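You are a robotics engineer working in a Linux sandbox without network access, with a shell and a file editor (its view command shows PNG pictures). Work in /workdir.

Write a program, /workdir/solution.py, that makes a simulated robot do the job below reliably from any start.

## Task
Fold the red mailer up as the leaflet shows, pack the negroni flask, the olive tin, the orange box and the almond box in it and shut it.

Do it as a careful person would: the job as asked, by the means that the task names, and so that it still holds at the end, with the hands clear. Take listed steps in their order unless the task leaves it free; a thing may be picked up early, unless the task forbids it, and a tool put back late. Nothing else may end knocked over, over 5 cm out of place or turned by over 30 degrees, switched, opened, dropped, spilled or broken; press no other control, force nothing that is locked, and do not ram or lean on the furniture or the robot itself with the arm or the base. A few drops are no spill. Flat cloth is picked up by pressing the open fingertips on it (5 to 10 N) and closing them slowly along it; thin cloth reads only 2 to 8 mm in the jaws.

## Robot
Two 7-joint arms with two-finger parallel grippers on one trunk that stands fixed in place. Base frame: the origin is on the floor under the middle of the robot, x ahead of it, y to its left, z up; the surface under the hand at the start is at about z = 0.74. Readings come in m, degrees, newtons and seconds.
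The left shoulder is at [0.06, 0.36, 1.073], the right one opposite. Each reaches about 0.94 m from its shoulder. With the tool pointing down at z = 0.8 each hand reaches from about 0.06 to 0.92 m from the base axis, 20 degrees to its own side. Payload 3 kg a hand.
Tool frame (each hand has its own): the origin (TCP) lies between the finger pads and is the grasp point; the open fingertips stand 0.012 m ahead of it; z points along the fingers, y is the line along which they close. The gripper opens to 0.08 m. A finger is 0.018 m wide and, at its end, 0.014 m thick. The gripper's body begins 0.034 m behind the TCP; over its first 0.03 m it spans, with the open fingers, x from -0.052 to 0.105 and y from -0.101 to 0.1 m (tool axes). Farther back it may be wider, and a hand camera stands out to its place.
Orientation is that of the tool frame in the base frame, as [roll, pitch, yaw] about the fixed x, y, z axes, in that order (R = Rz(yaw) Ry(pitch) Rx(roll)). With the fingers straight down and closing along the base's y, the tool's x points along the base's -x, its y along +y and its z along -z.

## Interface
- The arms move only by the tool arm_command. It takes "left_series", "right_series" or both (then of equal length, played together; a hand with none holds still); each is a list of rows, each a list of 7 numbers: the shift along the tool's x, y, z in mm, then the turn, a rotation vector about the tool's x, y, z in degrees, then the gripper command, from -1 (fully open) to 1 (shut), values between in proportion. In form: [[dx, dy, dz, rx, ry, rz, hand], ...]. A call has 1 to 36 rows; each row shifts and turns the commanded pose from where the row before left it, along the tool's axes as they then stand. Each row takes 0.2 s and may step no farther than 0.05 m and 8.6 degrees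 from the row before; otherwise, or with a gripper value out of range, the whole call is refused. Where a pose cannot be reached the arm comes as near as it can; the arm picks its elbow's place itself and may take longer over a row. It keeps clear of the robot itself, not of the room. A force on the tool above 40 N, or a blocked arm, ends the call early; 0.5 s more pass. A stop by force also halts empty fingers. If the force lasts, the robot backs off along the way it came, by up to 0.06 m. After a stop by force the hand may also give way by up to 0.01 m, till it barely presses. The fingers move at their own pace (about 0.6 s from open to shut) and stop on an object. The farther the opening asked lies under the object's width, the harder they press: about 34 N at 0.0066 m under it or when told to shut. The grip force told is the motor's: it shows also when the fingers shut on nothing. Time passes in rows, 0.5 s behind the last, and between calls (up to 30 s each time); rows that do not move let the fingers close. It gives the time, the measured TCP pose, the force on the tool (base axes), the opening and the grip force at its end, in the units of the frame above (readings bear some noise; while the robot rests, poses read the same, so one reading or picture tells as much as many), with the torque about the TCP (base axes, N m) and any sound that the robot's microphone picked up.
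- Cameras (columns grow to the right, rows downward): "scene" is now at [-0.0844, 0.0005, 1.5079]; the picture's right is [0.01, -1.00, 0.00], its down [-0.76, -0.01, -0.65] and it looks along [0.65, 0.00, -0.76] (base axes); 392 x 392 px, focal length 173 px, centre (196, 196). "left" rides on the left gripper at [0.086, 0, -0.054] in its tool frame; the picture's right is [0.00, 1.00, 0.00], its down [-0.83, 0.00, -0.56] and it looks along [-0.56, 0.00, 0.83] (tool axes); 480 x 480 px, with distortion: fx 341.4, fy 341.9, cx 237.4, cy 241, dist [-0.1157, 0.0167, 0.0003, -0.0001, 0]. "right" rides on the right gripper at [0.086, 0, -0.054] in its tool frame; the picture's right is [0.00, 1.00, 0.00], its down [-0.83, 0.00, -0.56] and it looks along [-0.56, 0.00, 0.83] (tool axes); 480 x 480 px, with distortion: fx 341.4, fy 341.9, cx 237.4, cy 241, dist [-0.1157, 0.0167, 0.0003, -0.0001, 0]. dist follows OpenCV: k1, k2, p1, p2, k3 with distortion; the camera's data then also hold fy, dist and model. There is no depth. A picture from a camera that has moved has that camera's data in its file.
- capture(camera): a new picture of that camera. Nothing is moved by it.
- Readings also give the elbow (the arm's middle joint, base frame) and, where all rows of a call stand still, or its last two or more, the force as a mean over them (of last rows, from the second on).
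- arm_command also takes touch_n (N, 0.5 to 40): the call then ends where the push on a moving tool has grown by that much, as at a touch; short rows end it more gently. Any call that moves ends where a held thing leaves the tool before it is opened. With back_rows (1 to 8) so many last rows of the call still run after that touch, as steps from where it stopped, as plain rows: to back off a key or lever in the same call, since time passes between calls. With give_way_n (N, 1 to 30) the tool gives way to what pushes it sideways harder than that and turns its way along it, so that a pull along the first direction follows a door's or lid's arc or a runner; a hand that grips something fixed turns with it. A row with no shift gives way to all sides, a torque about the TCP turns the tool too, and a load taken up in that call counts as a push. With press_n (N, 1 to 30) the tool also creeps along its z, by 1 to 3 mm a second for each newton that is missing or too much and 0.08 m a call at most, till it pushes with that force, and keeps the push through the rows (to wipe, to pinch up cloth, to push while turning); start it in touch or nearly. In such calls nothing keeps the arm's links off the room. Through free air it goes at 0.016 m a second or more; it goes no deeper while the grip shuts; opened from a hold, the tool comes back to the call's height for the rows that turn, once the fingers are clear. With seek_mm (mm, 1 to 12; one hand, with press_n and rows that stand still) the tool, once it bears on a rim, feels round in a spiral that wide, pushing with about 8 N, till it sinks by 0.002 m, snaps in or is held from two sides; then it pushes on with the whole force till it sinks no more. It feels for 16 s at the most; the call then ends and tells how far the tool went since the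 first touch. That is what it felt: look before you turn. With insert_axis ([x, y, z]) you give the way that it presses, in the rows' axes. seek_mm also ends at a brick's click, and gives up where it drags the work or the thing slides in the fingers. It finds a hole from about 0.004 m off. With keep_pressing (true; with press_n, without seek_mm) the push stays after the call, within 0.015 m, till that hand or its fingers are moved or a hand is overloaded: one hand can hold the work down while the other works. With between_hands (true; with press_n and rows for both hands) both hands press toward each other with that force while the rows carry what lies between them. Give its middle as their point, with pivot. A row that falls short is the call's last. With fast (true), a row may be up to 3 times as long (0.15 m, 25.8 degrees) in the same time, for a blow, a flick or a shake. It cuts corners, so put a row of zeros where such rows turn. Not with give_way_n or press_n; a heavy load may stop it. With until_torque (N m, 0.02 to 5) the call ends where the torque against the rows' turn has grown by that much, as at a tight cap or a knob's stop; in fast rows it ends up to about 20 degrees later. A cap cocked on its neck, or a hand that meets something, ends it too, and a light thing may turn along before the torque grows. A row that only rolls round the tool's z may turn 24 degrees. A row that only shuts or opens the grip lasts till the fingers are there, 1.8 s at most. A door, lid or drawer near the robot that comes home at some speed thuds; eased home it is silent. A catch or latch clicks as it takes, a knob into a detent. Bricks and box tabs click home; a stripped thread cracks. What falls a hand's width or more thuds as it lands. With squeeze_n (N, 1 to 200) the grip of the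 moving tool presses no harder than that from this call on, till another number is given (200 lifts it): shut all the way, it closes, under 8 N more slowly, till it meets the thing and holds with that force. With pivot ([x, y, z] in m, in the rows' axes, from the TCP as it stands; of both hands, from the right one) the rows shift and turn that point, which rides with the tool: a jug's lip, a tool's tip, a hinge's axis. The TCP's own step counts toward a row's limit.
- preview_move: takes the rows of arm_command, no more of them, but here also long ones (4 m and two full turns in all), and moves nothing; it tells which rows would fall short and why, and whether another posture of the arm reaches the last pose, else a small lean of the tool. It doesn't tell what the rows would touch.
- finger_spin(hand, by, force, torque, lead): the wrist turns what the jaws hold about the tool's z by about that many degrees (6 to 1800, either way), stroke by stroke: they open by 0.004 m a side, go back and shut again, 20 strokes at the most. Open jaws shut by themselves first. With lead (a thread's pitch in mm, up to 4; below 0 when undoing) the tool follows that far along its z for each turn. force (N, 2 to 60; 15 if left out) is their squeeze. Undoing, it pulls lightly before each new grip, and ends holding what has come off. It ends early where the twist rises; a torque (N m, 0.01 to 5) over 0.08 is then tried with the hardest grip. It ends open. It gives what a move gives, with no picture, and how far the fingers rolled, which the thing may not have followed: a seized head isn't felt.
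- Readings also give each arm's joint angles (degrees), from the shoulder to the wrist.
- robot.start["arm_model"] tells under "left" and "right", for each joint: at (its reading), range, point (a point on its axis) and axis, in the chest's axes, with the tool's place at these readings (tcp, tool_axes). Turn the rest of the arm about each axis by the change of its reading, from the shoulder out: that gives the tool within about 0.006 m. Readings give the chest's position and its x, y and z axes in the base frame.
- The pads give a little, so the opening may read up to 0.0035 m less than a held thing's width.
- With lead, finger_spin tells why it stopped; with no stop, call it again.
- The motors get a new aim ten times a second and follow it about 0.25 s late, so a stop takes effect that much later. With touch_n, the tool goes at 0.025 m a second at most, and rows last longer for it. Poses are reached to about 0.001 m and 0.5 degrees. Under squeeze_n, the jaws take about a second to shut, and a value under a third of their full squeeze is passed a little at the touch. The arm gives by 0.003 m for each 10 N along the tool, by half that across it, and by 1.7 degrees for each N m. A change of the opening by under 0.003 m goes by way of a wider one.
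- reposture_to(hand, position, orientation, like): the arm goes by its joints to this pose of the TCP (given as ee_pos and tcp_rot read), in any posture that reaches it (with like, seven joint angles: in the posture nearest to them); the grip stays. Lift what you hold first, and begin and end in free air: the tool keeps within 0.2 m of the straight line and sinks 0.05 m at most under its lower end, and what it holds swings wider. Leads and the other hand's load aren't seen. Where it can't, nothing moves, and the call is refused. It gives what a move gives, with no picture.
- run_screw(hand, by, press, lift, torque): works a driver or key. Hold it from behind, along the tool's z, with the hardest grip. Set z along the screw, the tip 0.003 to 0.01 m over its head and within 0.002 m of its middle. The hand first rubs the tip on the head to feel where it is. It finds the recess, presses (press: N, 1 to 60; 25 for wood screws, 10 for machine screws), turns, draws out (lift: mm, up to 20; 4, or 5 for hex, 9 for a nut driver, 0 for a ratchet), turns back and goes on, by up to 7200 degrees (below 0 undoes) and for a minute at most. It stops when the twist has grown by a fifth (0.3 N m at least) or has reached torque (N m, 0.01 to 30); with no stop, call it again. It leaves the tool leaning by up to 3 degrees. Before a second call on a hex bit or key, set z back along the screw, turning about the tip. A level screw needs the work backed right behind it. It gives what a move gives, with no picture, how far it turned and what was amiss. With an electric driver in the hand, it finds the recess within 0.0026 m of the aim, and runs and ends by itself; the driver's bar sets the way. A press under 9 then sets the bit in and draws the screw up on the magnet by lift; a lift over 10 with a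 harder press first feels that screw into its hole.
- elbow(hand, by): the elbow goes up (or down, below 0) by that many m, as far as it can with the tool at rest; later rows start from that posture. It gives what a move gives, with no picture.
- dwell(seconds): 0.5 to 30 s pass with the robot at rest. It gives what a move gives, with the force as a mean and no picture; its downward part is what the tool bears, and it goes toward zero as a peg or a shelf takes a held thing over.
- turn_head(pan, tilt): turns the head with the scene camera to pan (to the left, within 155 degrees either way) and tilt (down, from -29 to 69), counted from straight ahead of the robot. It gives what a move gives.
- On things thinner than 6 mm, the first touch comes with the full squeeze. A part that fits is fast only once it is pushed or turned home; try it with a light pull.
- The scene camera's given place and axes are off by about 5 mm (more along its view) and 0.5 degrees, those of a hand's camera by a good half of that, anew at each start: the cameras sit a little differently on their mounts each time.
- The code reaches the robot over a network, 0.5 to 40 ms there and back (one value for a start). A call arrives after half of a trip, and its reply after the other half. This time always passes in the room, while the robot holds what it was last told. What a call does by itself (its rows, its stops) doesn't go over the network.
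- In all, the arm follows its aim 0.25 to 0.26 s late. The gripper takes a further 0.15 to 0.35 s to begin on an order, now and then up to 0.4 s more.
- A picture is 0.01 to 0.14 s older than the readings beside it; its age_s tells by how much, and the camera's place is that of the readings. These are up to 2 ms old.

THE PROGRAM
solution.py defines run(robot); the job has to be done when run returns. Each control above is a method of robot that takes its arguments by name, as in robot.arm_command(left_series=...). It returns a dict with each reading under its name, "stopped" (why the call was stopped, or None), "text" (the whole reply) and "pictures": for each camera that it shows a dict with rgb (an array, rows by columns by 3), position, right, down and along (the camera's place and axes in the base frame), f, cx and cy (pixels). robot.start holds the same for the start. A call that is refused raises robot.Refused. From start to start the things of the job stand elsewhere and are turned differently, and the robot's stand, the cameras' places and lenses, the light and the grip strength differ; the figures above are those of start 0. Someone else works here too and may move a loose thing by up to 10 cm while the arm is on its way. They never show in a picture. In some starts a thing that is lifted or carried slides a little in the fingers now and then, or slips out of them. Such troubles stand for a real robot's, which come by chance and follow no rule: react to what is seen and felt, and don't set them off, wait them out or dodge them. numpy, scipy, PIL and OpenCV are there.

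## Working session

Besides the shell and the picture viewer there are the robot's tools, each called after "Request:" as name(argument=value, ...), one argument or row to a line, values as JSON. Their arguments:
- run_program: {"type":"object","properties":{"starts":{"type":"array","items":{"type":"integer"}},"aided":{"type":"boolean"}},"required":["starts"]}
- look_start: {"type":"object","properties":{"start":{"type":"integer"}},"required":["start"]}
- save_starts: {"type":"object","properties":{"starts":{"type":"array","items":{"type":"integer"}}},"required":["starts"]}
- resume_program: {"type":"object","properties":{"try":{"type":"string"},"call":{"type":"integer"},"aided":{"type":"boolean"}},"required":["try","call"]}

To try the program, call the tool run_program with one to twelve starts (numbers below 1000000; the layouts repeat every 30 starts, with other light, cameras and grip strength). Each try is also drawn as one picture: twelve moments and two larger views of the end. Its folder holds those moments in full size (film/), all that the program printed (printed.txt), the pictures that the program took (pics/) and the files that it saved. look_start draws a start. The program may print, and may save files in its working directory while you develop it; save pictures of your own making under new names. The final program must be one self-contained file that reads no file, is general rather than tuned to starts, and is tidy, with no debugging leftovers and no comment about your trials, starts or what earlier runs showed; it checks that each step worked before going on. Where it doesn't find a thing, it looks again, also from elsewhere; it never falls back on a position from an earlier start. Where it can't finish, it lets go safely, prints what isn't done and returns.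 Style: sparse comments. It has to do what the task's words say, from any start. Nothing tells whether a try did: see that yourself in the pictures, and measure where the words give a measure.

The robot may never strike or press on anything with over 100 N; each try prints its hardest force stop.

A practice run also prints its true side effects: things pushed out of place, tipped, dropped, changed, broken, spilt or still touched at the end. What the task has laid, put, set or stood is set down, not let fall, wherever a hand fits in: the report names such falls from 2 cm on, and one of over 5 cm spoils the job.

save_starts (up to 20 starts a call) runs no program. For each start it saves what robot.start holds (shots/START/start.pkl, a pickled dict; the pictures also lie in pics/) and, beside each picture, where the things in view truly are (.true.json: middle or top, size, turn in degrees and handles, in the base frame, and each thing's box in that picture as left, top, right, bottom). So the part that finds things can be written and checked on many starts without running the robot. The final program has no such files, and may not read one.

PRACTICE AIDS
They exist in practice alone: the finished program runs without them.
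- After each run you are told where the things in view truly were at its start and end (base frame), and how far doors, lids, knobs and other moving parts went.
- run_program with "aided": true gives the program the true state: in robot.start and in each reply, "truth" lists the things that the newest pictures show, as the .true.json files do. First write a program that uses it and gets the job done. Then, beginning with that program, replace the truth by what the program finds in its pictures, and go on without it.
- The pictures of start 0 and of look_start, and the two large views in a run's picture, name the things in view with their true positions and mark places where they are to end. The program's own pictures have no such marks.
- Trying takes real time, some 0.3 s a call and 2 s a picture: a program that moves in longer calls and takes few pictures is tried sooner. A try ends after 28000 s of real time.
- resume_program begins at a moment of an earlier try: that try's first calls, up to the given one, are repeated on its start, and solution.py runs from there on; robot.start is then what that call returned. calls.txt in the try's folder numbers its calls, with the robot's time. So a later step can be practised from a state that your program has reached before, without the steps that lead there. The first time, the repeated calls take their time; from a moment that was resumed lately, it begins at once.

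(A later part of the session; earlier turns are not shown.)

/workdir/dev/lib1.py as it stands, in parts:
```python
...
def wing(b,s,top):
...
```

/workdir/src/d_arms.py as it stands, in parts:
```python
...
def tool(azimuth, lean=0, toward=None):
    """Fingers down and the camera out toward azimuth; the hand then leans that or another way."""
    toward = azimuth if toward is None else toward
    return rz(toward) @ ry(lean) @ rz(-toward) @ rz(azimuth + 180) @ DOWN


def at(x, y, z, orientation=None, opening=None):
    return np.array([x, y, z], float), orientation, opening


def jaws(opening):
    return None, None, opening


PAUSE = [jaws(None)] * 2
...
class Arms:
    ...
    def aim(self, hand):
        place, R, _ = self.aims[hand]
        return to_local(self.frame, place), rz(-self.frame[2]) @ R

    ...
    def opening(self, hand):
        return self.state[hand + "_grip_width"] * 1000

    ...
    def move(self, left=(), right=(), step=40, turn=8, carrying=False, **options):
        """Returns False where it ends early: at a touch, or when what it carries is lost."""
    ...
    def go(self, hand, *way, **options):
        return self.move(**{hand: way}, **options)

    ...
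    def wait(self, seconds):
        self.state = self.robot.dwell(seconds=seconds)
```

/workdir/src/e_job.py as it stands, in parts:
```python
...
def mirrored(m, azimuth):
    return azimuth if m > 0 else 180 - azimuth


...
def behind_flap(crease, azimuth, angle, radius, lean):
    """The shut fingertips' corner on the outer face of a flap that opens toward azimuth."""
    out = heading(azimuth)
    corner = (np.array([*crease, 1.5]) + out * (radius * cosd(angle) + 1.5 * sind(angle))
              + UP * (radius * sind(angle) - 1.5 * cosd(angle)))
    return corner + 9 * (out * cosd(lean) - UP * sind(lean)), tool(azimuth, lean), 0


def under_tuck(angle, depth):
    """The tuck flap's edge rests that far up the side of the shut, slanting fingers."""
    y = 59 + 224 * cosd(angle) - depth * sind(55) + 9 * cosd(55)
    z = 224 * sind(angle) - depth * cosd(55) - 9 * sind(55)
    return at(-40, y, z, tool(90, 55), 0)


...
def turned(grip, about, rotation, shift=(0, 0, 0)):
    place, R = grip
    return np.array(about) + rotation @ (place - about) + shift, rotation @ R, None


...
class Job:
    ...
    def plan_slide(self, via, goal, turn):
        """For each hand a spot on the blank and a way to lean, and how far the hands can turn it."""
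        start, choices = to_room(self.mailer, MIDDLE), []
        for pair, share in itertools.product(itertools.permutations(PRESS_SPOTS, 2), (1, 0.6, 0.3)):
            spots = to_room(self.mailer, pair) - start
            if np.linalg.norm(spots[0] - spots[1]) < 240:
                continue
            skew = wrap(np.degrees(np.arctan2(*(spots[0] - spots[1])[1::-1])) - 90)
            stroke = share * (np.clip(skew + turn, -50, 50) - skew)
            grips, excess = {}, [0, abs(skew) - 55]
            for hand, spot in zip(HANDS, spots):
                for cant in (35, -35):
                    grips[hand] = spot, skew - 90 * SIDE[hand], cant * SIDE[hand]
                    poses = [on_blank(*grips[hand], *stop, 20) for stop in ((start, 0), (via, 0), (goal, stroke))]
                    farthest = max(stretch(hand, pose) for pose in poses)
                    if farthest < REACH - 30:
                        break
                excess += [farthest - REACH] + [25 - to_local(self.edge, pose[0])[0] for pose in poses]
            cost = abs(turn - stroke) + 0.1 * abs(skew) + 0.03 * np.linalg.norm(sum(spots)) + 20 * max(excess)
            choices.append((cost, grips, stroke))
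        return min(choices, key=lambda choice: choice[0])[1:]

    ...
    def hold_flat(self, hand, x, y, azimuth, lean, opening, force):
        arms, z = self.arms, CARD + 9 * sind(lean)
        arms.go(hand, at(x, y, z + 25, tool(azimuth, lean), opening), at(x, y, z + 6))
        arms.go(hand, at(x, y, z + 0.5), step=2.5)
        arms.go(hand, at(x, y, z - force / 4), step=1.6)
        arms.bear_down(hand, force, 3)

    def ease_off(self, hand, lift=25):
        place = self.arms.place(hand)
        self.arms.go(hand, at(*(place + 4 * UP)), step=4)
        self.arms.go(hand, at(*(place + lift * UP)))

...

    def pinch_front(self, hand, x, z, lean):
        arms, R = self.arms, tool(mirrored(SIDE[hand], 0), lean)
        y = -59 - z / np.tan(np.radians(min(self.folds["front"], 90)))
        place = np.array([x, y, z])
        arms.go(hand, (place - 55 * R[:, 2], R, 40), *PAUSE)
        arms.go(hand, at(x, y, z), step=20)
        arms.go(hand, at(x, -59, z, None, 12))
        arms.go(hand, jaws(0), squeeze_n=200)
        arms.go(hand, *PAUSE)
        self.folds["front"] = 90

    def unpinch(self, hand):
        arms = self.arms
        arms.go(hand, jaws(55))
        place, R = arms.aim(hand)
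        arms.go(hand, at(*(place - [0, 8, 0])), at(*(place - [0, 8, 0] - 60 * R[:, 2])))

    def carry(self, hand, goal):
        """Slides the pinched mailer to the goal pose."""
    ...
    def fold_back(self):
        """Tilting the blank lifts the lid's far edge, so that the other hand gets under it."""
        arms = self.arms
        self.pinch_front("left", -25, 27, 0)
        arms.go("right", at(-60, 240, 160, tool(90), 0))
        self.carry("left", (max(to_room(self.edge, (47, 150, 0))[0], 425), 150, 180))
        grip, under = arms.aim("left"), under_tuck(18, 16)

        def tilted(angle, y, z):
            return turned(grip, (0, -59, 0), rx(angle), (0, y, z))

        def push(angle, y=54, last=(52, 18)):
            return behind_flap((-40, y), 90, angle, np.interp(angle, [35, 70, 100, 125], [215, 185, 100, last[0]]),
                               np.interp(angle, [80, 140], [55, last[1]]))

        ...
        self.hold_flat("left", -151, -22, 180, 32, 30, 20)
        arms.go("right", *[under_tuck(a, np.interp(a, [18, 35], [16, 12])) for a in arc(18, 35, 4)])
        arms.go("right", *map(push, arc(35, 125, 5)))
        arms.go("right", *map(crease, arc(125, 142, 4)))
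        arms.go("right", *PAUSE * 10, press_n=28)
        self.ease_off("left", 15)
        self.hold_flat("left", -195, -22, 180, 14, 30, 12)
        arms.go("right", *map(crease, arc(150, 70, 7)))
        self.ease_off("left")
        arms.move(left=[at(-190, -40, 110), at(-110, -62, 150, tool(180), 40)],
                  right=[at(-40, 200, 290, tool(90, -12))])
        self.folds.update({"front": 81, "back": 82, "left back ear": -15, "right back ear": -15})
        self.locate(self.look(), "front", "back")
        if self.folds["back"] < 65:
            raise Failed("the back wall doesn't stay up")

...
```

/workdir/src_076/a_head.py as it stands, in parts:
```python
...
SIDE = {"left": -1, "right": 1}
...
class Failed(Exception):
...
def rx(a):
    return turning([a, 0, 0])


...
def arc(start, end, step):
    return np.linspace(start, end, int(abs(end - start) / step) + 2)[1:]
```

```bash
cd /workdir; python3 - <<'E'
p='src/e_job.py'; s=open(p).read()
def rep(a,b,n=1):
    global s
    assert s.count(a)>=1,a
    s=s.replace(a,b)
rep('''np.linalg.norm(spots[0] - spots[1]) < 240''','''not 250 < np.linalg.norm(spots[0] - spots[1]) < 270''')
a=s.index('    def pinch_front('); b=s.index('    def unpinch(')
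s=s[:a]+'''    def pinch_front(self, hand, x, z, lean):
        """Takes the front wall as it leans and sets it upright."""
        arms, grip = self.arms, (np.array([x, -59, z]), tool(mirrored(SIDE[hand], 0), lean))
        front = min(self.folds["front"], 90)
        place = turned(grip, (0, -59, 1.5), rx(90 - front))[0]
        R = rx(np.clip(90 - front, 8, 14)) @ grip[1]
        arms.go(hand, (place - 55 * R[:, 2], R, 40), *PAUSE)
        arms.go(hand, at(*place), step=20)
        arms.go(hand, jaws(0), squeeze_n=200)
        arms.go(hand, at(*grip[0], grip[1]), step=3, turn=3)
        self.check_pinch(hand)
        self.folds["front"] = 90

    def check_pinch(self, hand):
        if not 1.2 < self.arms.opening(hand) < 4.5:
            raise Failed("the front wall isn't between the fingers")

'''+s[b:]
a=s.index('        grip, under = arms.aim("left"), under_tuck(18, 16)'); b=s.index('        self.ease_off("left")\n        arms.move(left=[at(-190')
s=s[:a]+'''        grip, under = arms.aim("left"), under_tuck(20, 24)

        def tilted(angle, y, z):
            return turned(grip, (0, -59, 0), rx(angle), (0, y, z))

        def push_tuck(angle):
            """The finger slips outward meanwhile: pushed inward, the lid's crease would buckle."""
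            return behind_flap((-40, 50), 90, angle, 203 + angle / 8, np.interp(angle, [35, 70], [55, 77]))

        def push_wall(angle):
            return behind_flap((-40, 50), 90, angle, np.interp(angle, [69, 90, 112], [125, 86, 53]),
                               np.interp(angle, [69, 125, 140], [77, 23, 12]))

        arms.move(left=[tilted(0, 0, 30), tilted(43, -8, 115)],
                  right=[at(*(under[0] + [0, 50, 40]), *under[1:]), at(*(under[0] + [0, 50, 0]))])
        arms.wait(0.7)
        arms.go("right", under)
        arms.go("left", tilted(36, -10, 75), tilted(15, -8, 40), tilted(0, -1, 1), step=20, turn=4)
        self.unpinch("left")
        arms.go("left", at(-151, -22, 90, tool(180, 32), 30))
        self.hold_flat("left", -151, -22, 180, 32, 30, 20)
        arms.go("right", *[under_tuck(a, 26 - a / 8) for a in arc(20, 35, 3)])
        for a in (45,55,65,75):
            arms.go("right", *map(push_tuck, arc(a-10, a, 3)))
        arms.go("right", push_tuck(69), push_wall(69), step=15)
        arms.go("right", *map(push_wall, arc(69, 100, 4)))
        arms.go("right", *map(push_wall, arc(100, 142, 4)))

        # The holding hand makes way for the lid's wing.
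        self.ease_off("left", 15)
        self.hold_flat("left", -195, -22, 180, 14, 30, 12)
        arms.go("right", *PAUSE * 10, press_n=28)
        arms.go("right", *map(push_wall, arc(150, 69, 7)))
'''+s[b:]
rep('''arms.move(left=[at(-190, -40, 110), at(-110, -62, 150, tool(180), 40)],''','''arms.move(left=[at(-190, -60, 110), at(-110, -90, 150, rx(12) @ tool(180), 40)],''')
open(p,'w').write(s)
E
dev/b 5; grep -h 'fold_back:10\(27\|28\)' runs/07[56]*/trace.txt | cut -c1-150;  grep -h 'fold_back:104[67]' runs/081*/trace.txt | cut -c1-150
```

```text
152 fold_back:1027 L[-152 -22 7]F[5 -2 19]w30 R[-38 238 114]F[0 1 -1]w0 box[-2 -9 3]-0t1 l=13 tf=3 
153 fold_back:1028 L[-152 -22 7]F[4 -1 18]w30 R[-41 33 43]F[0 1 4]w0 box[-2 -9 0]-0t0 bw=121 l=2 tf=1 
142 fold_back:1027 L[-151 -21 7]F[4 -1 21]w30 R[-39 239 112]F[0 1 -1]w0 box[-1 -4 3]+0t0 l=13 tf=4 
143 fold_back:1028 L[-151 -21 7]F[4 -1 21]w30 R[-41 33 44]F[1 1 3]w0 box[-1 -4 1]+0t0 bw=124 l=2 tf=1 
109 fold_back:1027 L[-151 -23 7]F[3 0 14]w30 R[-40 237 115]F[0 0 -2]w0 box[-1 -5 5]-0t1 lwt=3 l=12 tf=3 
110 fold_back:1028 L[-152 -23 7]F[3 0 15]w30 R[-41 34 43]F[0 1 3]w0 box[-1 -5 0]-0t0 bw=124 lwt=1 l=7 
144 fold_back:1027 L[-151 -25 7]F[4 -3 17]w30 R[-41 240 115]F[0 1 -1]w0 box[-1 -6 5]-0t1 lwt=3 l=12 tf=3 
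145 fold_back:1028 L[-151 -25 7]F[3 -1 17]w30 R[-42 32 44]F[0 2 3]w0 box[-1 -6 0]-0t0 bw=124 l=2 
146 fold_back:1027 L[-152 -21 8]F[5 -1 17]w30 R[-39 237 114]F[0 2 0]w0 box[-4 -9 5]+1t1 lwt=3 l=12 tf=3 
147 fold_back:1028 L[-152 -21 8]F[5 -1 17]w30 R[-40 34 41]F[0 2 3]w0 box[-4 -9 0]+1t0 bw=120 l=15 
121 fold_back:1046 L[-149 -22 8]F[2 -4 15]w30 R[-40 238 114]F[1 1 0]w0 box[0 -4 3]+0t1 l=13 tf=4 
122 fold_back:1047 L[-149 -21 8]F[3 -1 14]w30 R[-40 34 42]F[-2 2 2]w0 box[0 -5 1]+0t0 bw=125 l=2 tf=1 
110 fold_back:1046 L[-152 -22 7]F[7 -2 20]w30 R[-41 236 114]F[0 1 -1]w0 box[-4 -6 3]-0t1 l=13 tf=4 
111 fold_back:1047 L[-152 -22 7]F[5 -1 19]w30 R[-40 35 43]F[0 1 3]w0 box[-4 -6 0]-0t0 bw=122 l=5 tf=1 
140 fold_back:1046 L[-152 -22 7]F[6 -1 17]w30 R[-39 238 114]F[0 0 -2]w0 box[-3 -10 4]+0t0 lwt=3 l=12 tf=3 
141 fold_back:1047 L[-152 -21 7]F[4 0 16]w30 R[-41 33 42]F[1 2 3]w0 box[-3 -10 0]+0t0 bw=120 l=5 tf=1 
137 fold_back:1046 L[-154 -22 7]F[6 -1 20]w30 R[-39 239 113]F[0 2 0]w0 box[-3 -10 4]+0t1 lwt=3 l=12 tf=3 
138 fold_back:1047 L[-154 -22 7]F[4 0 20]w30 R[-39 30 49]F[2 -3 14]w0 box[-3 -10 0]+0t0 bw=31 llw=-3 l=138 
```

Request:
run_program(
  starts=[8,26],
  aided=true,
)

```text
start 8: the program ran to its end; ended at 346 s after 216 calls; force stops 0; side effects: none; picture: runs/082_start8/film.png
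truly, at the start (base frame, m): red mailer middle [0.597, -0.049, 0.741], turned -116.0 degrees; negroni flask middle [0.632, 0.28, 0.749], turned 123.0 degrees; red mailer inside top [0.6, -0.051, 0.743], turned -116.0 degrees; olive tin middle [0.889, 0.238, 0.749], turned -144.0 degrees; orange box middle [0.804, -0.325, 0.749], turned 145.0 degrees; almond box middle [0.596, -0.473, 0.75], turned 112.0 degrees; red mailer left front ear middle [0.573, 0.098, 0.741], turned to -0.0 degrees (shut 90.0, open 0.0); red mailer right inner wall middle [0.511, -0.222, 0.741], turned to 0.0 degrees (shut 90.0, open 0.0); red mailer left wall top middle [0.669, 0.095, 0.741], turned to 0.0 degrees (shut 90.0, open 0.0); red mailer left outer wall middle [0.654, 0.066, 0.741], turned to -0.0 degrees (shut 90.0, open 0.0); red mailer front wall middle [0.518, -0.01, 0.741], turned to 0.0 degrees (shut 90.0, open 0.0); red mailer left inner wall middle [0.683, 0.124, 0.741], turned to 0.0 degrees (shut 90.0, open 0.0); red mailer right wall top middle [0.525, -0.193, 0.741], turned to 0.0 degrees (shut 90.0, open 0.0); red mailer right outer wall middle [0.54, -0.164, 0.741], turned to -0.0 degrees (shut 90.0, open 0.0); red mailer right front ear middle [0.465, -0.119, 0.741], turned to -0.0 degrees (shut 90.0, open 0.0); red mailer right back ear middle [0.621, -0.196, 0.741], turned to 0.0 degrees (shut 90.0, open 0.0)
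truly, at the end (base frame, m): red mailer middle [0.595, -0.01, 0.741], turned -89.0 degrees; negroni flask middle [0.559, 0.456, 0.749], turned 180.0 degrees; red mailer inside top [0.599, -0.01, 0.743], turned -89.0 degrees; olive tin middle [0.688, 0.455, 0.749], turned 180.0 degrees; orange box middle [0.696, -0.456, 0.749], turned -180.0 degrees; almond box middle [0.596, -0.473, 0.75], turned 112.0 degrees; red mailer left lid wing middle [0.648, 0.1, 0.859], turned to -1.9 degrees (shut 90.0, open 0.0); red mailer right lid wing middle [0.652, -0.117, 0.859], turned to 0.2 degrees (shut 90.0, open 0.0); red mailer tuck flap middle [0.645, -0.009, 0.941], turned to 0.7 degrees (shut 90.0, open 0.0); red mailer right wall top middle [0.597, -0.105, 0.801], turned to 86.1 degrees (shut 90.0, open 0.0); red mailer left front ear middle [0.527, 0.11, 0.769], turned to -9.0 degrees (shut 90.0, open 0.0); red mailer right front ear middle [0.561, -0.106, 0.772], turned to 89.5 degrees (shut 90.0, open 0.0); red mailer lid middle [0.65, -0.009, 0.858], turned to 1.5 degrees (shut 90.0, open 0.0); red mailer right outer wall middle [0.597, -0.108, 0.771], turned to 89.5 degrees (shut 90.0, open 0.0); red mailer right inner wall middle [0.597, -0.101, 0.772], turned to 93.1 degrees (shut 90.0, open 0.0); red mailer left back ear middle [0.657, 0.112, 0.77], turned to -12.1 degrees (shut 90.0, open 0.0)
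truly, parts that move: red mailer left front ear turns from 90 (shut) to 0 (open) degrees: -0 at the start, -25 to 0.1 on the way, -9 at the end; red mailer right inner wall turns from 90 (shut) to 0 (open) degrees: 0 at the start, -0.5 to 111.4 on the way, 93.1 at the end; red mailer left wall top turns from 90 (shut) to 0 (open) degrees: 0 at the start, -0.1 to 2.8 on the way, 0.9 at the end; red mailer left outer wall turns from 90 (shut) to 0 (open) degrees: -0 at the start, -2 to 2.6 on the way, 0.8 at the end; red mailer front wall turns from 90 (shut) to 0 (open) degrees: 0 at the start, 0 to 145.5 on the way, 84.1 at the end; red mailer left inner wall turns from 90 (shut) to 0 (open) degrees: 0 at the start, 0 to 0.7 on the way, 0.7 at the end; red mailer right wall top turns from 90 (shut) to 0 (open) degrees: 0 at the start, -0.7 to 86.4 on the way, 86.1 at the end; red mailer right outer wall turns from 90 (shut) to 0 (open) degrees: -0 at the start, -1.9 to 90.5 on the way, 89.5 at the end

start 26: the program ran to its end; ended at 262 s after 166 calls; force stops 0; side effects: parcel flap is still touched; picture: runs/082_start26/film.png
truly, at the start (base frame, m): red mailer middle [0.697, -0.198, 0.741], turned 81.0 degrees; negroni flask middle [0.844, 0.192, 0.749], turned -172.0 degrees; red mailer inside top [0.693, -0.197, 0.743], turned 81.0 degrees; olive tin middle [0.609, 0.154, 0.749], turned -106.0 degrees; orange box middle [0.611, -0.526, 0.749], turned 22.0 degrees; almond box middle [0.534, -0.394, 0.75], turned -119.0 degrees; red mailer right inner wall middle [0.727, -0.007, 0.741], turned to 0.0 degrees (shut 90.0, open 0.0); red mailer right wall top middle [0.722, -0.039, 0.741], turned to 0.0 degrees (shut 90.0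, open 0.0); red mailer right back ear middle [0.63, -0.065, 0.741], turned to 0.0 degrees (shut 90.0, open 0.0); red mailer right outer wall middle [0.717, -0.071, 0.741], turned to -0.0 degrees (shut 90.0, open 0.0); red mailer left lid wing middle [0.505, -0.277, 0.741], turned to 0.0 degrees (shut 90.0, open 0.0); red mailer right lid wing middle [0.539, -0.063, 0.741], turned to 0.0 degrees (shut 90.0, open 0.0); red mailer right front ear middle [0.802, -0.092, 0.741], turned to -0.0 degrees (shut 90.0, open 0.0); red mailer left back ear middle [0.592, -0.304, 0.741], turned to 0.0 degrees (shut 90.0, open 0.0); red mailer tuck flap middle [0.441, -0.157, 0.741], turned to -0.0 degrees (shut 90.0, open 0.0); red mailer lid middle [0.523, -0.17, 0.741], turned to -0.0 degrees (shut 90.0, open 0.0)
truly, at the end (base frame, m): red mailer middle [0.522, 0.198, 0.741], turned -176.0 degrees; negroni flask middle [0.55, 0.455, 0.749], turned -180.0 degrees; red mailer inside top [0.522, 0.194, 0.743], turned -176.0 degrees; olive tin middle [0.678, 0.454, 0.749], turned 1.0 degrees; orange box middle [0.611, -0.526, 0.749], turned 22.0 degrees; red mailer lid middle [0.525, 0.152, 0.857], turned to 0.5 degrees (shut 90.0, open 0.0); red mailer left lid wing middle [0.633, 0.159, 0.858], turned to -0.8 degrees (shut 90.0, open 0.0); red mailer tuck flap middle [0.524, 0.162, 0.94], turned to 0.8 degrees (shut 90.0, open 0.0); red mailer back wall middle [0.525, 0.142, 0.771], turned to 96.0 degrees (shut 90.0, open 0.0); red mailer left inner wall middle [0.715, 0.21, 0.742], turned to 0.1 degrees (shut 90.0, open 0.0); red mailer left wall top middle [0.682, 0.208, 0.742], turned to -0.1 degrees (shut 90.0, open 0.0); red mailer left back ear middle [0.645, 0.142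, 0.77], turned to -17.8 degrees (shut 90.0, open 0.0); red mailer left outer wall middle [0.65, 0.206, 0.742], turned to 0.1 degrees (shut 90.0, open 0.0); red mailer right lid wing middle [0.416, 0.145, 0.858], turned to 0.1 degrees (shut 90.0, open 0.0); red mailer left front ear middle [0.638, 0.275, 0.768], turned to -10.8 degrees (shut 90.0, open 0.0); red mailer front wall middle [0.518, 0.262, 0.77], turned to 79.4 degrees (shut 90.0, open 0.0)
truly, parts that move: red mailer right inner wall turns from 90 (shut) to 0 (open) degrees: 0 at the start, 0 to 0 on the way, 0 at the end; red mailer right wall top turns from 90 (shut) to 0 (open) degrees: 0 at the start, 0 to 0.3 on the way, 0.3 at the end; red mailer right back ear turns from 90 (shut) to 0 (open) degrees: 0 at the start, -41.2 to 0.2 on the way, -17.8 at the end; red mailer right outer wall turns from 90 (shut) to 0 (open) degrees: -0 at the start, -0.4 to -0 on the way, -0.4 at the end; red mailer left lid wing turns from 90 (shut) to 0 (open) degrees: 0 at the start, -8.6 to 0.2 on the way, -0.8 at the end; red mailer right lid wing turns from 90 (shut) to 0 (open) degrees: 0 at the start, 0 to 0.1 on the way, 0.1 at the end; red mailer right front ear turns from 90 (shut) to 0 (open) degrees: -0 at the start, -27.9 to 0.1 on the way, -10.8 at the end; red mailer left back ear turns from 90 (shut) to 0 (open) degrees: 0 at the start, -41.2 to 0.2 on the way, -17.8 at the end
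FAILED fold the back wall the right hand fell short of its aim
```

```bash
cd /workdir; dev/tr 082_start8 | sed -n '/STEP 4/,/take_hold/p' | cut -c1-150; dev/tr 082_start26 | sed -n '/STEP 4/,$p' | tail -n +16| cut -c1-330; tail -16 runs/082_start26/joints.txt
```

```text
== STEP 4 fold the back wall call 126 real 268s robot 186s
127 pinch_front:994 L[-24 -70 83]F[0 0 1]w40 box[-1 -1 0]+0t0 
128 pinch_front:995 L[-26 -62 26]F[0 1 0]w40 box[-1 -1 0]+0t0 
129 pinch_front:996 L[-26 -62 26]F[1 0 -1]w2 box[-1 1 1]+0t0 
130 pinch_front:997 L[-26 -59 27]F[1 1 1]w2 box[-1 1 1]+0t0 fw=89 
131 fold_back:1030 R[-59 239 160]F[1 -1 0]w0 box[-1 1 1]+0t0 
132 carry:1017 L[-26 -58 29]F[0 2 0]w2 box[-1 1 2]+0t1 
133 carry:1018 L[-32 -183 28]F[0 0 0]w2 box[-5 -124 2]-2t1 
134 carry:1023 L[-26 -59 27]F[0 0 1]w2 box[-1 1 1]+0t1 
135 fold_back:1045 L[-27 -84 135]F[-1 0 0]w2 R[-40 305 55]F[0 0 0]w0 box[-1 -9 108]+0t7 fw=41 
136 fold_back:1047 box[-1 -9 108]+0t7 
137 fold_back:1048 R[-41 255 56]F[0 0 0]w0 box[-1 -9 109]+0t6 
138 fold_back:1049 L[-26 -61 29]F[0 0 0]w2 box[-1 -2 13]+0t10 bw=3 fw=99 l=3 
139 unpinch:1007 L[-26 -60 29]F[-1 -1 0]w55 box[0 -2 11]+0t11 fw=79 
140 unpinch:1009 L[-24 -68 88]F[0 -1 -1]w55 box[0 -3 11]+0t11 
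141 fold_back:1051 L[-153 -21 90]F[0 1 1]w30 box[0 -6 11]+0t11 
142 hold_flat:954<fold_back:1052 L[-149 -24 15]F[1 1 2]w30 box[0 -7 7]+0t6 l=6 
143 hold_flat:955<fold_back:1052 L[-151 -24 9]F[-1 0 4]w30 box[-1 -8 4]+0t1 l=8 
144 hold_flat:956<fold_back:1052 L[-152 -24 8]F[5 -3 14]w30 box[-2 -8 1]+0t0 tf=3 
145 hold_flat:957<fold_back:1052 L[-152 -24 8]F[6 -4 20]w30 box[-2 -8 1]+0t0 
146 fold_back:1053 L[-152 -24 8]F[4 -3 18]w30 R[-39 231 108]F[0 1 -1]w0 box[-2 -8 3]+0t1 l=13 
147 fold_back:1055 L[-152 -24 8]F[4 -3 18]w30 R[-40 203 141]F[0 0 -1]w0 box[-2 -8 3]+0t0 lwt=3 
148 fold_back:1055 L[-152 -24 8]F[4 -3 17]w30 R[-40 175 164]F[0 1 0]w0 box[-2 -8 2]+0t0 
149 fold_back:1055 L[-152 -23 8]F[5 -3 18]w30 R[-41 142 183]F[-1 2 0]w0 box[-2 -8 2]+0t1 
150 fold_back:1055 L[-152 -23 8]F[5 -3 18]w30 R[-40 108 197]F[1 -1 -1]w0 box[-3 -8 2]+0t0 
151 fold_back:1056 L[-152 -23 8]F[4 -1 18]w30 R[-41 98 107]F[1 3 1]w0 box[-3 -8 1]+0t0 bw=66 l=7 
152 fold_back:1057 L[-152 -23 7]F[4 -1 16]w30 R[-41 45 66]F[0 3 2]w0 box[-3 -9 0]+0t0 bw=100 l=3 
153 fold_back:1058 L[-153 -24 7]F[0 -2 17]w30 R[-40 19 36]F[3 8 8]w0 box[-3 -11 0]-1t0 bw=138 lbe=-4 llw=-13 l=-3 
154 ease_off:961<fold_back:1061 L[-152 -25 9]F[-2 0 -2]w30 R[-40 17 36]F[2 3 6]w0 box[-3 -14 0]-1t0 
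155 ease_off:962<fold_back:1061 L[-151 -24 21]F[0 0 0]w30 R[-41 17 35]F[0 0 5]w0 box[-2 -15 0]+0t0 llw=-4 l=-0 
156 hold_flat:954<fold_back:1062 L[-197 -22 12]F[1 0 1]w30 R[-41 17 35]F[0 1 5]w0 box[-2 -15 0]+0t0 
157 hold_flat:955<fold_back:1062 L[-194 -22 6]F[0 0 0]w30 R[-41 17 35]F[1 1 4]w0 box[-2 -15 0]+0t0 lwt=0 
158 hold_flat:956<fold_back:1062 L[-195 -22 5]F[3 -2 7]w30 R[-41 17 35]F[0 0 5]w0 box[-2 -15 0]+0t0 
159 hold_flat:957<fold_back:1062 L[-195 -22 5]F[4 -1 10]w30 R[-41 17 35]F[-1 2 5]w0 box[-2 -16 0]+0t0 
160 hold_flat:957<fold_back:1062 L[-195 -22 5]F[4 -2 11]w30 R[-41 17 35]F[0 1 3]w0 box[-2 -16 0]+0t0 
161 fold_back:1063 L[-195 -22 5]F[1 -1 10]w30 R[-42 9 25]F[7 2 25]w0 box[-3 -16 0]+0t0 bw=151 lbe=-36 rbe=-36 
162 fold_back:1064 L[-196 -22 5]F[3 -1 11]w30 R[-39 102 103]F[-1 0 1]w0 box[-3 -16 1]+0t0 bw=86 lbe=-15 
163 ease_off:961<fold_back:1065 L[-195 -22 9]F[1 1 0]w30 box[-2 -16 1]+0t0 
164 ease_off:962<fold_back:1065 L[-196 -23 30]F[0 0 0]w30 box[-2 -16 1]+0t0 
165 fold_back:1066 L[-110 -88 150]F[0 0 1]w40 R[-40 199 290]F[0 -1 0]w0 box[-2 -16 1]+0t0 
 FIT 167 q=0.80 err[-0.1 0.2]+0.0 {'front': 82, 'back': 85} 
== STEP 5 fold the right side call 168 real 376s robot 247s
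169 pinch_front:994 L[-85 -68 76]F[0 0 1]w40 box[0 0 1]+0t0 
170 pinch_front:995 L[-65 -65 29]F[0 0 0]w40 box[0 0 1]+0t0 
171 pinch_front:996 L[-65 -65 29]F[0 1 1]w2 box[-1 -1 1]+0t0 
172 pinch_front:997 L[-65 -60 29]F[1 -1 5]w2 box[-1 -1 0]+0t0 fw=90 
173 take_hold:1084 L[-65 -60 29]F[1 -2 5]w2 R[2 422 240]F[0 -1 0]w0 box[-1 -1 0]+0t0 
138 fold_back:1051 L[-150 -22 91]F[0 0 0]w30 box[-2 -5 11]+0t11 
139 hold_flat:954<fold_back:1052 L[-152 -22 14]F[0 0 1]w30 box[-2 -5 6]+0t5 l=6 
140 hold_flat:955<fold_back:1052 L[-152 -23 9]F[0 1 5]w30 box[-2 -7 4]+0t1 
141 hold_flat:956<fold_back:1052 L[-152 -23 7]F[3 0 12]w30 box[-2 -7 2]+0t0 l=10 tf=3 
142 hold_flat:957<fold_back:1052 L[-152 -23 7]F[7 -1 18]w30 box[-2 -7 2]+0t0 
143 hold_flat:957<fold_back:1052 L[-152 -23 7]F[6 -1 18]w30 box[-2 -7 2]+0t0 
144 fold_back:1053 L[-152 -23 7]F[6 -1 17]w30 R[-40 230 109]F[-1 1 -1]w0 box[-2 -7 5]+0t1 lwt=3 l=13 
145 fold_back:1055 L[-152 -23 7]F[5 0 17]w30 R[-39 203 140]F[0 1 -1]w0 box[-2 -7 3]+0t0 
146 fold_back:1055 L[-152 -23 7]F[6 -3 18]w30 R[-39 174 164]F[0 1 -1]w0 box[-2 -7 2]+0t0 
147 fold_back:1055 L[-152 -22 7]F[5 -1 18]w30 R[-40 144 183]F[1 1 -1]w0 box[-2 -7 4]+0t1 
148 fold_back:1055 L[-152 -22 7]F[5 0 18]w30 R[-40 108 198]F[0 0 -1]w0 box[-2 -7 3]+0t1 
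149 fold_back:1056 L[-152 -22 7]F[5 -1 19]w30 R[-41 99 109]F[-2 2 0]w0 box[-2 -7 1]+0t0 bw=66 l=7 
150 fold_back:1057 L[-152 -22 7]F[1 1 17]w30 R[-41 46 66]F[1 2 2]w0 box[-2 -7 1]+0t0 bw=100 l=3 
151 fold_back:1058 L[-153 -23 7]F[1 -1 16]w30 R[-42 20 36]F[1 7 7]w0 box[-2 -9 0]-1t0 bw=138 lbe=-4 llw=-9 l=-2 
152 ease_off:961<fold_back:1061 L[-152 -24 10]F[0 0 1]w30 R[-41 18 36]F[1 2 6]w0 box[-2 -11 0]+0t0 llw=-1 
153 ease_off:962<fold_back:1061 L[-153 -23 22]F[1 0 -1]w30 R[-41 18 36]F[0 2 6]w0 box[-2 -11 0]+0t0 lbe=-6 
154 hold_flat:954<fold_back:1062 L[-196 -21 12]F[0 0 1]w30 R[-41 17 36]F[1 1 6]w0 box[-2 -11 0]+0t0 
155 hold_flat:955<fold_back:1062 L[-194 -22 5]F[1 0 2]w30 R[-41 17 36]F[1 1 5]w0 box[-2 -11 0]+0t0 lwt=-0 
156 hold_flat:956<fold_back:1062 L[-195 -22 5]F[5 -1 9]w30 R[-42 18 36]F[0 0 5]w0 box[-2 -11 0]-1t0 
157 hold_flat:957<fold_back:1062 L[-195 -22 5]F[6 -2 12]w30 R[-42 18 36]F[-1 1 4]w0 box[-2 -11 0]-1t0 
158 fold_back:1063 L[-196 -22 5]F[3 0 8]w30 R[-42 9 25]F[4 1 24]w0 box[-3 -12 0]-1t0 bw=153 lbe=-41 rbe=-41 
159 fold_back:1064 L[-196 -22 5]F[3 -1 10]w30 R[-43 10 28]F[-1 2 4]w0 box[-3 -13 0]-1t0 bw=150 right hand out of reach, approached as far as the arm can: row 1 (row 1: the arm would meet the other arm; short by 0.012 m and 2.0 degrees) 
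== FAILED the right hand fell short of its aim
163 let_go:1315 L[718 172 6]F[0 -1 0]w50 R[566 141 28]F[1 -2 6]w0 box[525 165 0]+179t0 lbe=-37 rbe=-37 
164 let_go:1317 L[739 173 88]F[0 0 0]w50 R[566 141 28]F[0 -2 6]w0 box[525 165 0]+179t0 
165 let_go:1315 R[566 141 31]F[0 0 2]w20 box[522 171 0]+179t0 bw=143 lbe=-23 rbe=-23 
166 let_go:1317 R[564 121 112]F[-1 0 0]w20 box[522 198 0]-176t0 bw=96 lbe=-18 l=0 rbe=-18 
148 231s [   4   65   18   62   -8   85 -162] [ -17   35   46  119   89   46 -147]
149 233s [   4   65   18   62   -8   85 -162] [ -12   47   42  114   89   44 -156]
150 235s [   4   65   18   63   -8   85 -162] [  12   44   30  106   71   19 -125]
151 238s [   4   66   18   62   -8   86 -162] [ 51  47  -8  95  27  33 -66]
152 239s [   4   65   18   62   -8   86 -162] [ 51  47  -8  95  27  32 -66]
153 240s [   4   64   18   63   -8   86 -161] [ 51  47  -8  95  27  32 -66]
154 241s [   3   58   17   75  -12   62 -160] [ 51  47  -8  95  27  32 -66]
155 242s [   3   58   17   75  -12   62 -160] [ 51  47  -8  95  27  32 -66]
156 243s [   3   59   17   75  -12   62 -160] [ 51  47  -8  95  27  32 -66]
157 244s [   3   59   17   75  -12   62 -160] [ 51  47  -8  95  27  32 -66]
158 249s [   3   59   17   75  -12   62 -160] [ 50  49  -7  93  28  31 -67]
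159 249s [   3   59   17   75  -12   62 -160] [ 50  48  -7  93  28  31 -66]
163 252s [   3   59   17   75  -12   62 -160] [ 50  48  -7  93  28  31 -66]
164 256s [   3   54   18   70  -12   71 -160] [ 50  48  -7  93  28  31 -66]
165 258s [   3   54   18   70  -12   71 -160] [ 50  48  -7  94  27  31 -66]
166 262s [   3   54   18   70  -12   71 -160] [ 50  37  -9 100  24  36 -65]
```

```bash
cd /workdir; grep -h 'short' runs/07[56]*/trace.txt runs/08[12]*/trace.txt | grep -v FAILED | sed 's/L\[.*box//' | cut -c1-200; python3 - <<'E'
p='src/e_job.py'; s=open(p).read()
def rep(a,b,n=1):
    global s
    assert s.count(a)>=1,a
    s=s.replace(a,b)
rep('''        for a in (45,55,65,75):
            arms.go("right", *map(push_tuck, arc(a-10, a, 3)))
''','''        arms.go("right", *map(push_tuck, arc(35, 75, 3)))
''')
rep('''        arms.go("right", *map(push_wall, arc(69, 100, 4)))
        arms.go("right", *map(push_wall, arc(100, 142, 4)))
''','''        arms.go("right", *map(push_wall, arc(69, 142, 4)))
''')
rep('''behind_flap((-40, 50), 90, angle, np.interp(angle, [69, 90, 112], [125, 86, 53]),
                               np.interp(angle, [69, 125, 140], [77, 23, 12]))''','''behind_flap((-30, 50), 90, angle, np.interp(angle, [69, 90, 112], [125, 86, 53]),
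                               np.interp(angle, [69, 125, 140], [77, 23, 18]))''')
rep('''-195, -22, 180, 14, 30, 12)
        arms.go("right", *PAUSE * 10, press_n=28)''','''-195, -22, 200, 20, 30, 12)
        arms.go("right", *PAUSE * 8, press_n=24)''')
open(p,'w').write(s)
E
dev/b
```

```text
284 fold_tuck:1207 [1 -1 0]+0t0 right hand out of reach, approached as far as the arm can: row 10 (row 10: the arm is stretched; short by 0.007 m and 0.0 degrees) 
291 let_go:1279 R[731 61 263]F[1 -1 0]w72 box[623 1 0]-90t0 right hand out of reach, approached as far as the arm can: row 3 (row 3: the arm is stretched; short by 0.005 m and 0.0 degrees) 
75 slide:900 [694 33 0]+126t0 left hand out of reach, approached as far as the arm can: row 8 (row 8: the arm is stretched; short by 0.025 m and 6.0 degrees) 
80 let_go:1279 [694 33 0]+126t0 left hand out of reach, approached as far as the arm can: row 4 (row 4: the arm is stretched; short by 0.006 m and 0.0 degrees) 
153 fold_back:1033 [-5 -23 0]+9t0 bw=85 left hand out of reach, approached as far as the arm can: row 3 (row 3: the arm is stretched; short by 0.019 m and 0.0 degrees) 
158 let_go:1279 [548 142 0]-171t0 left hand out of reach, approached as far as the arm can: row 2 (row 2: the arm is stretched; short by 0.007 m and 0.0 degrees) 
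159 fold_back:1064 [-3 -13 0]-1t0 bw=150 right hand out of reach, approached as far as the arm can: row 1 (row 1: the arm would meet the other arm; short by 0.012 m and 2.0 degrees) 
```

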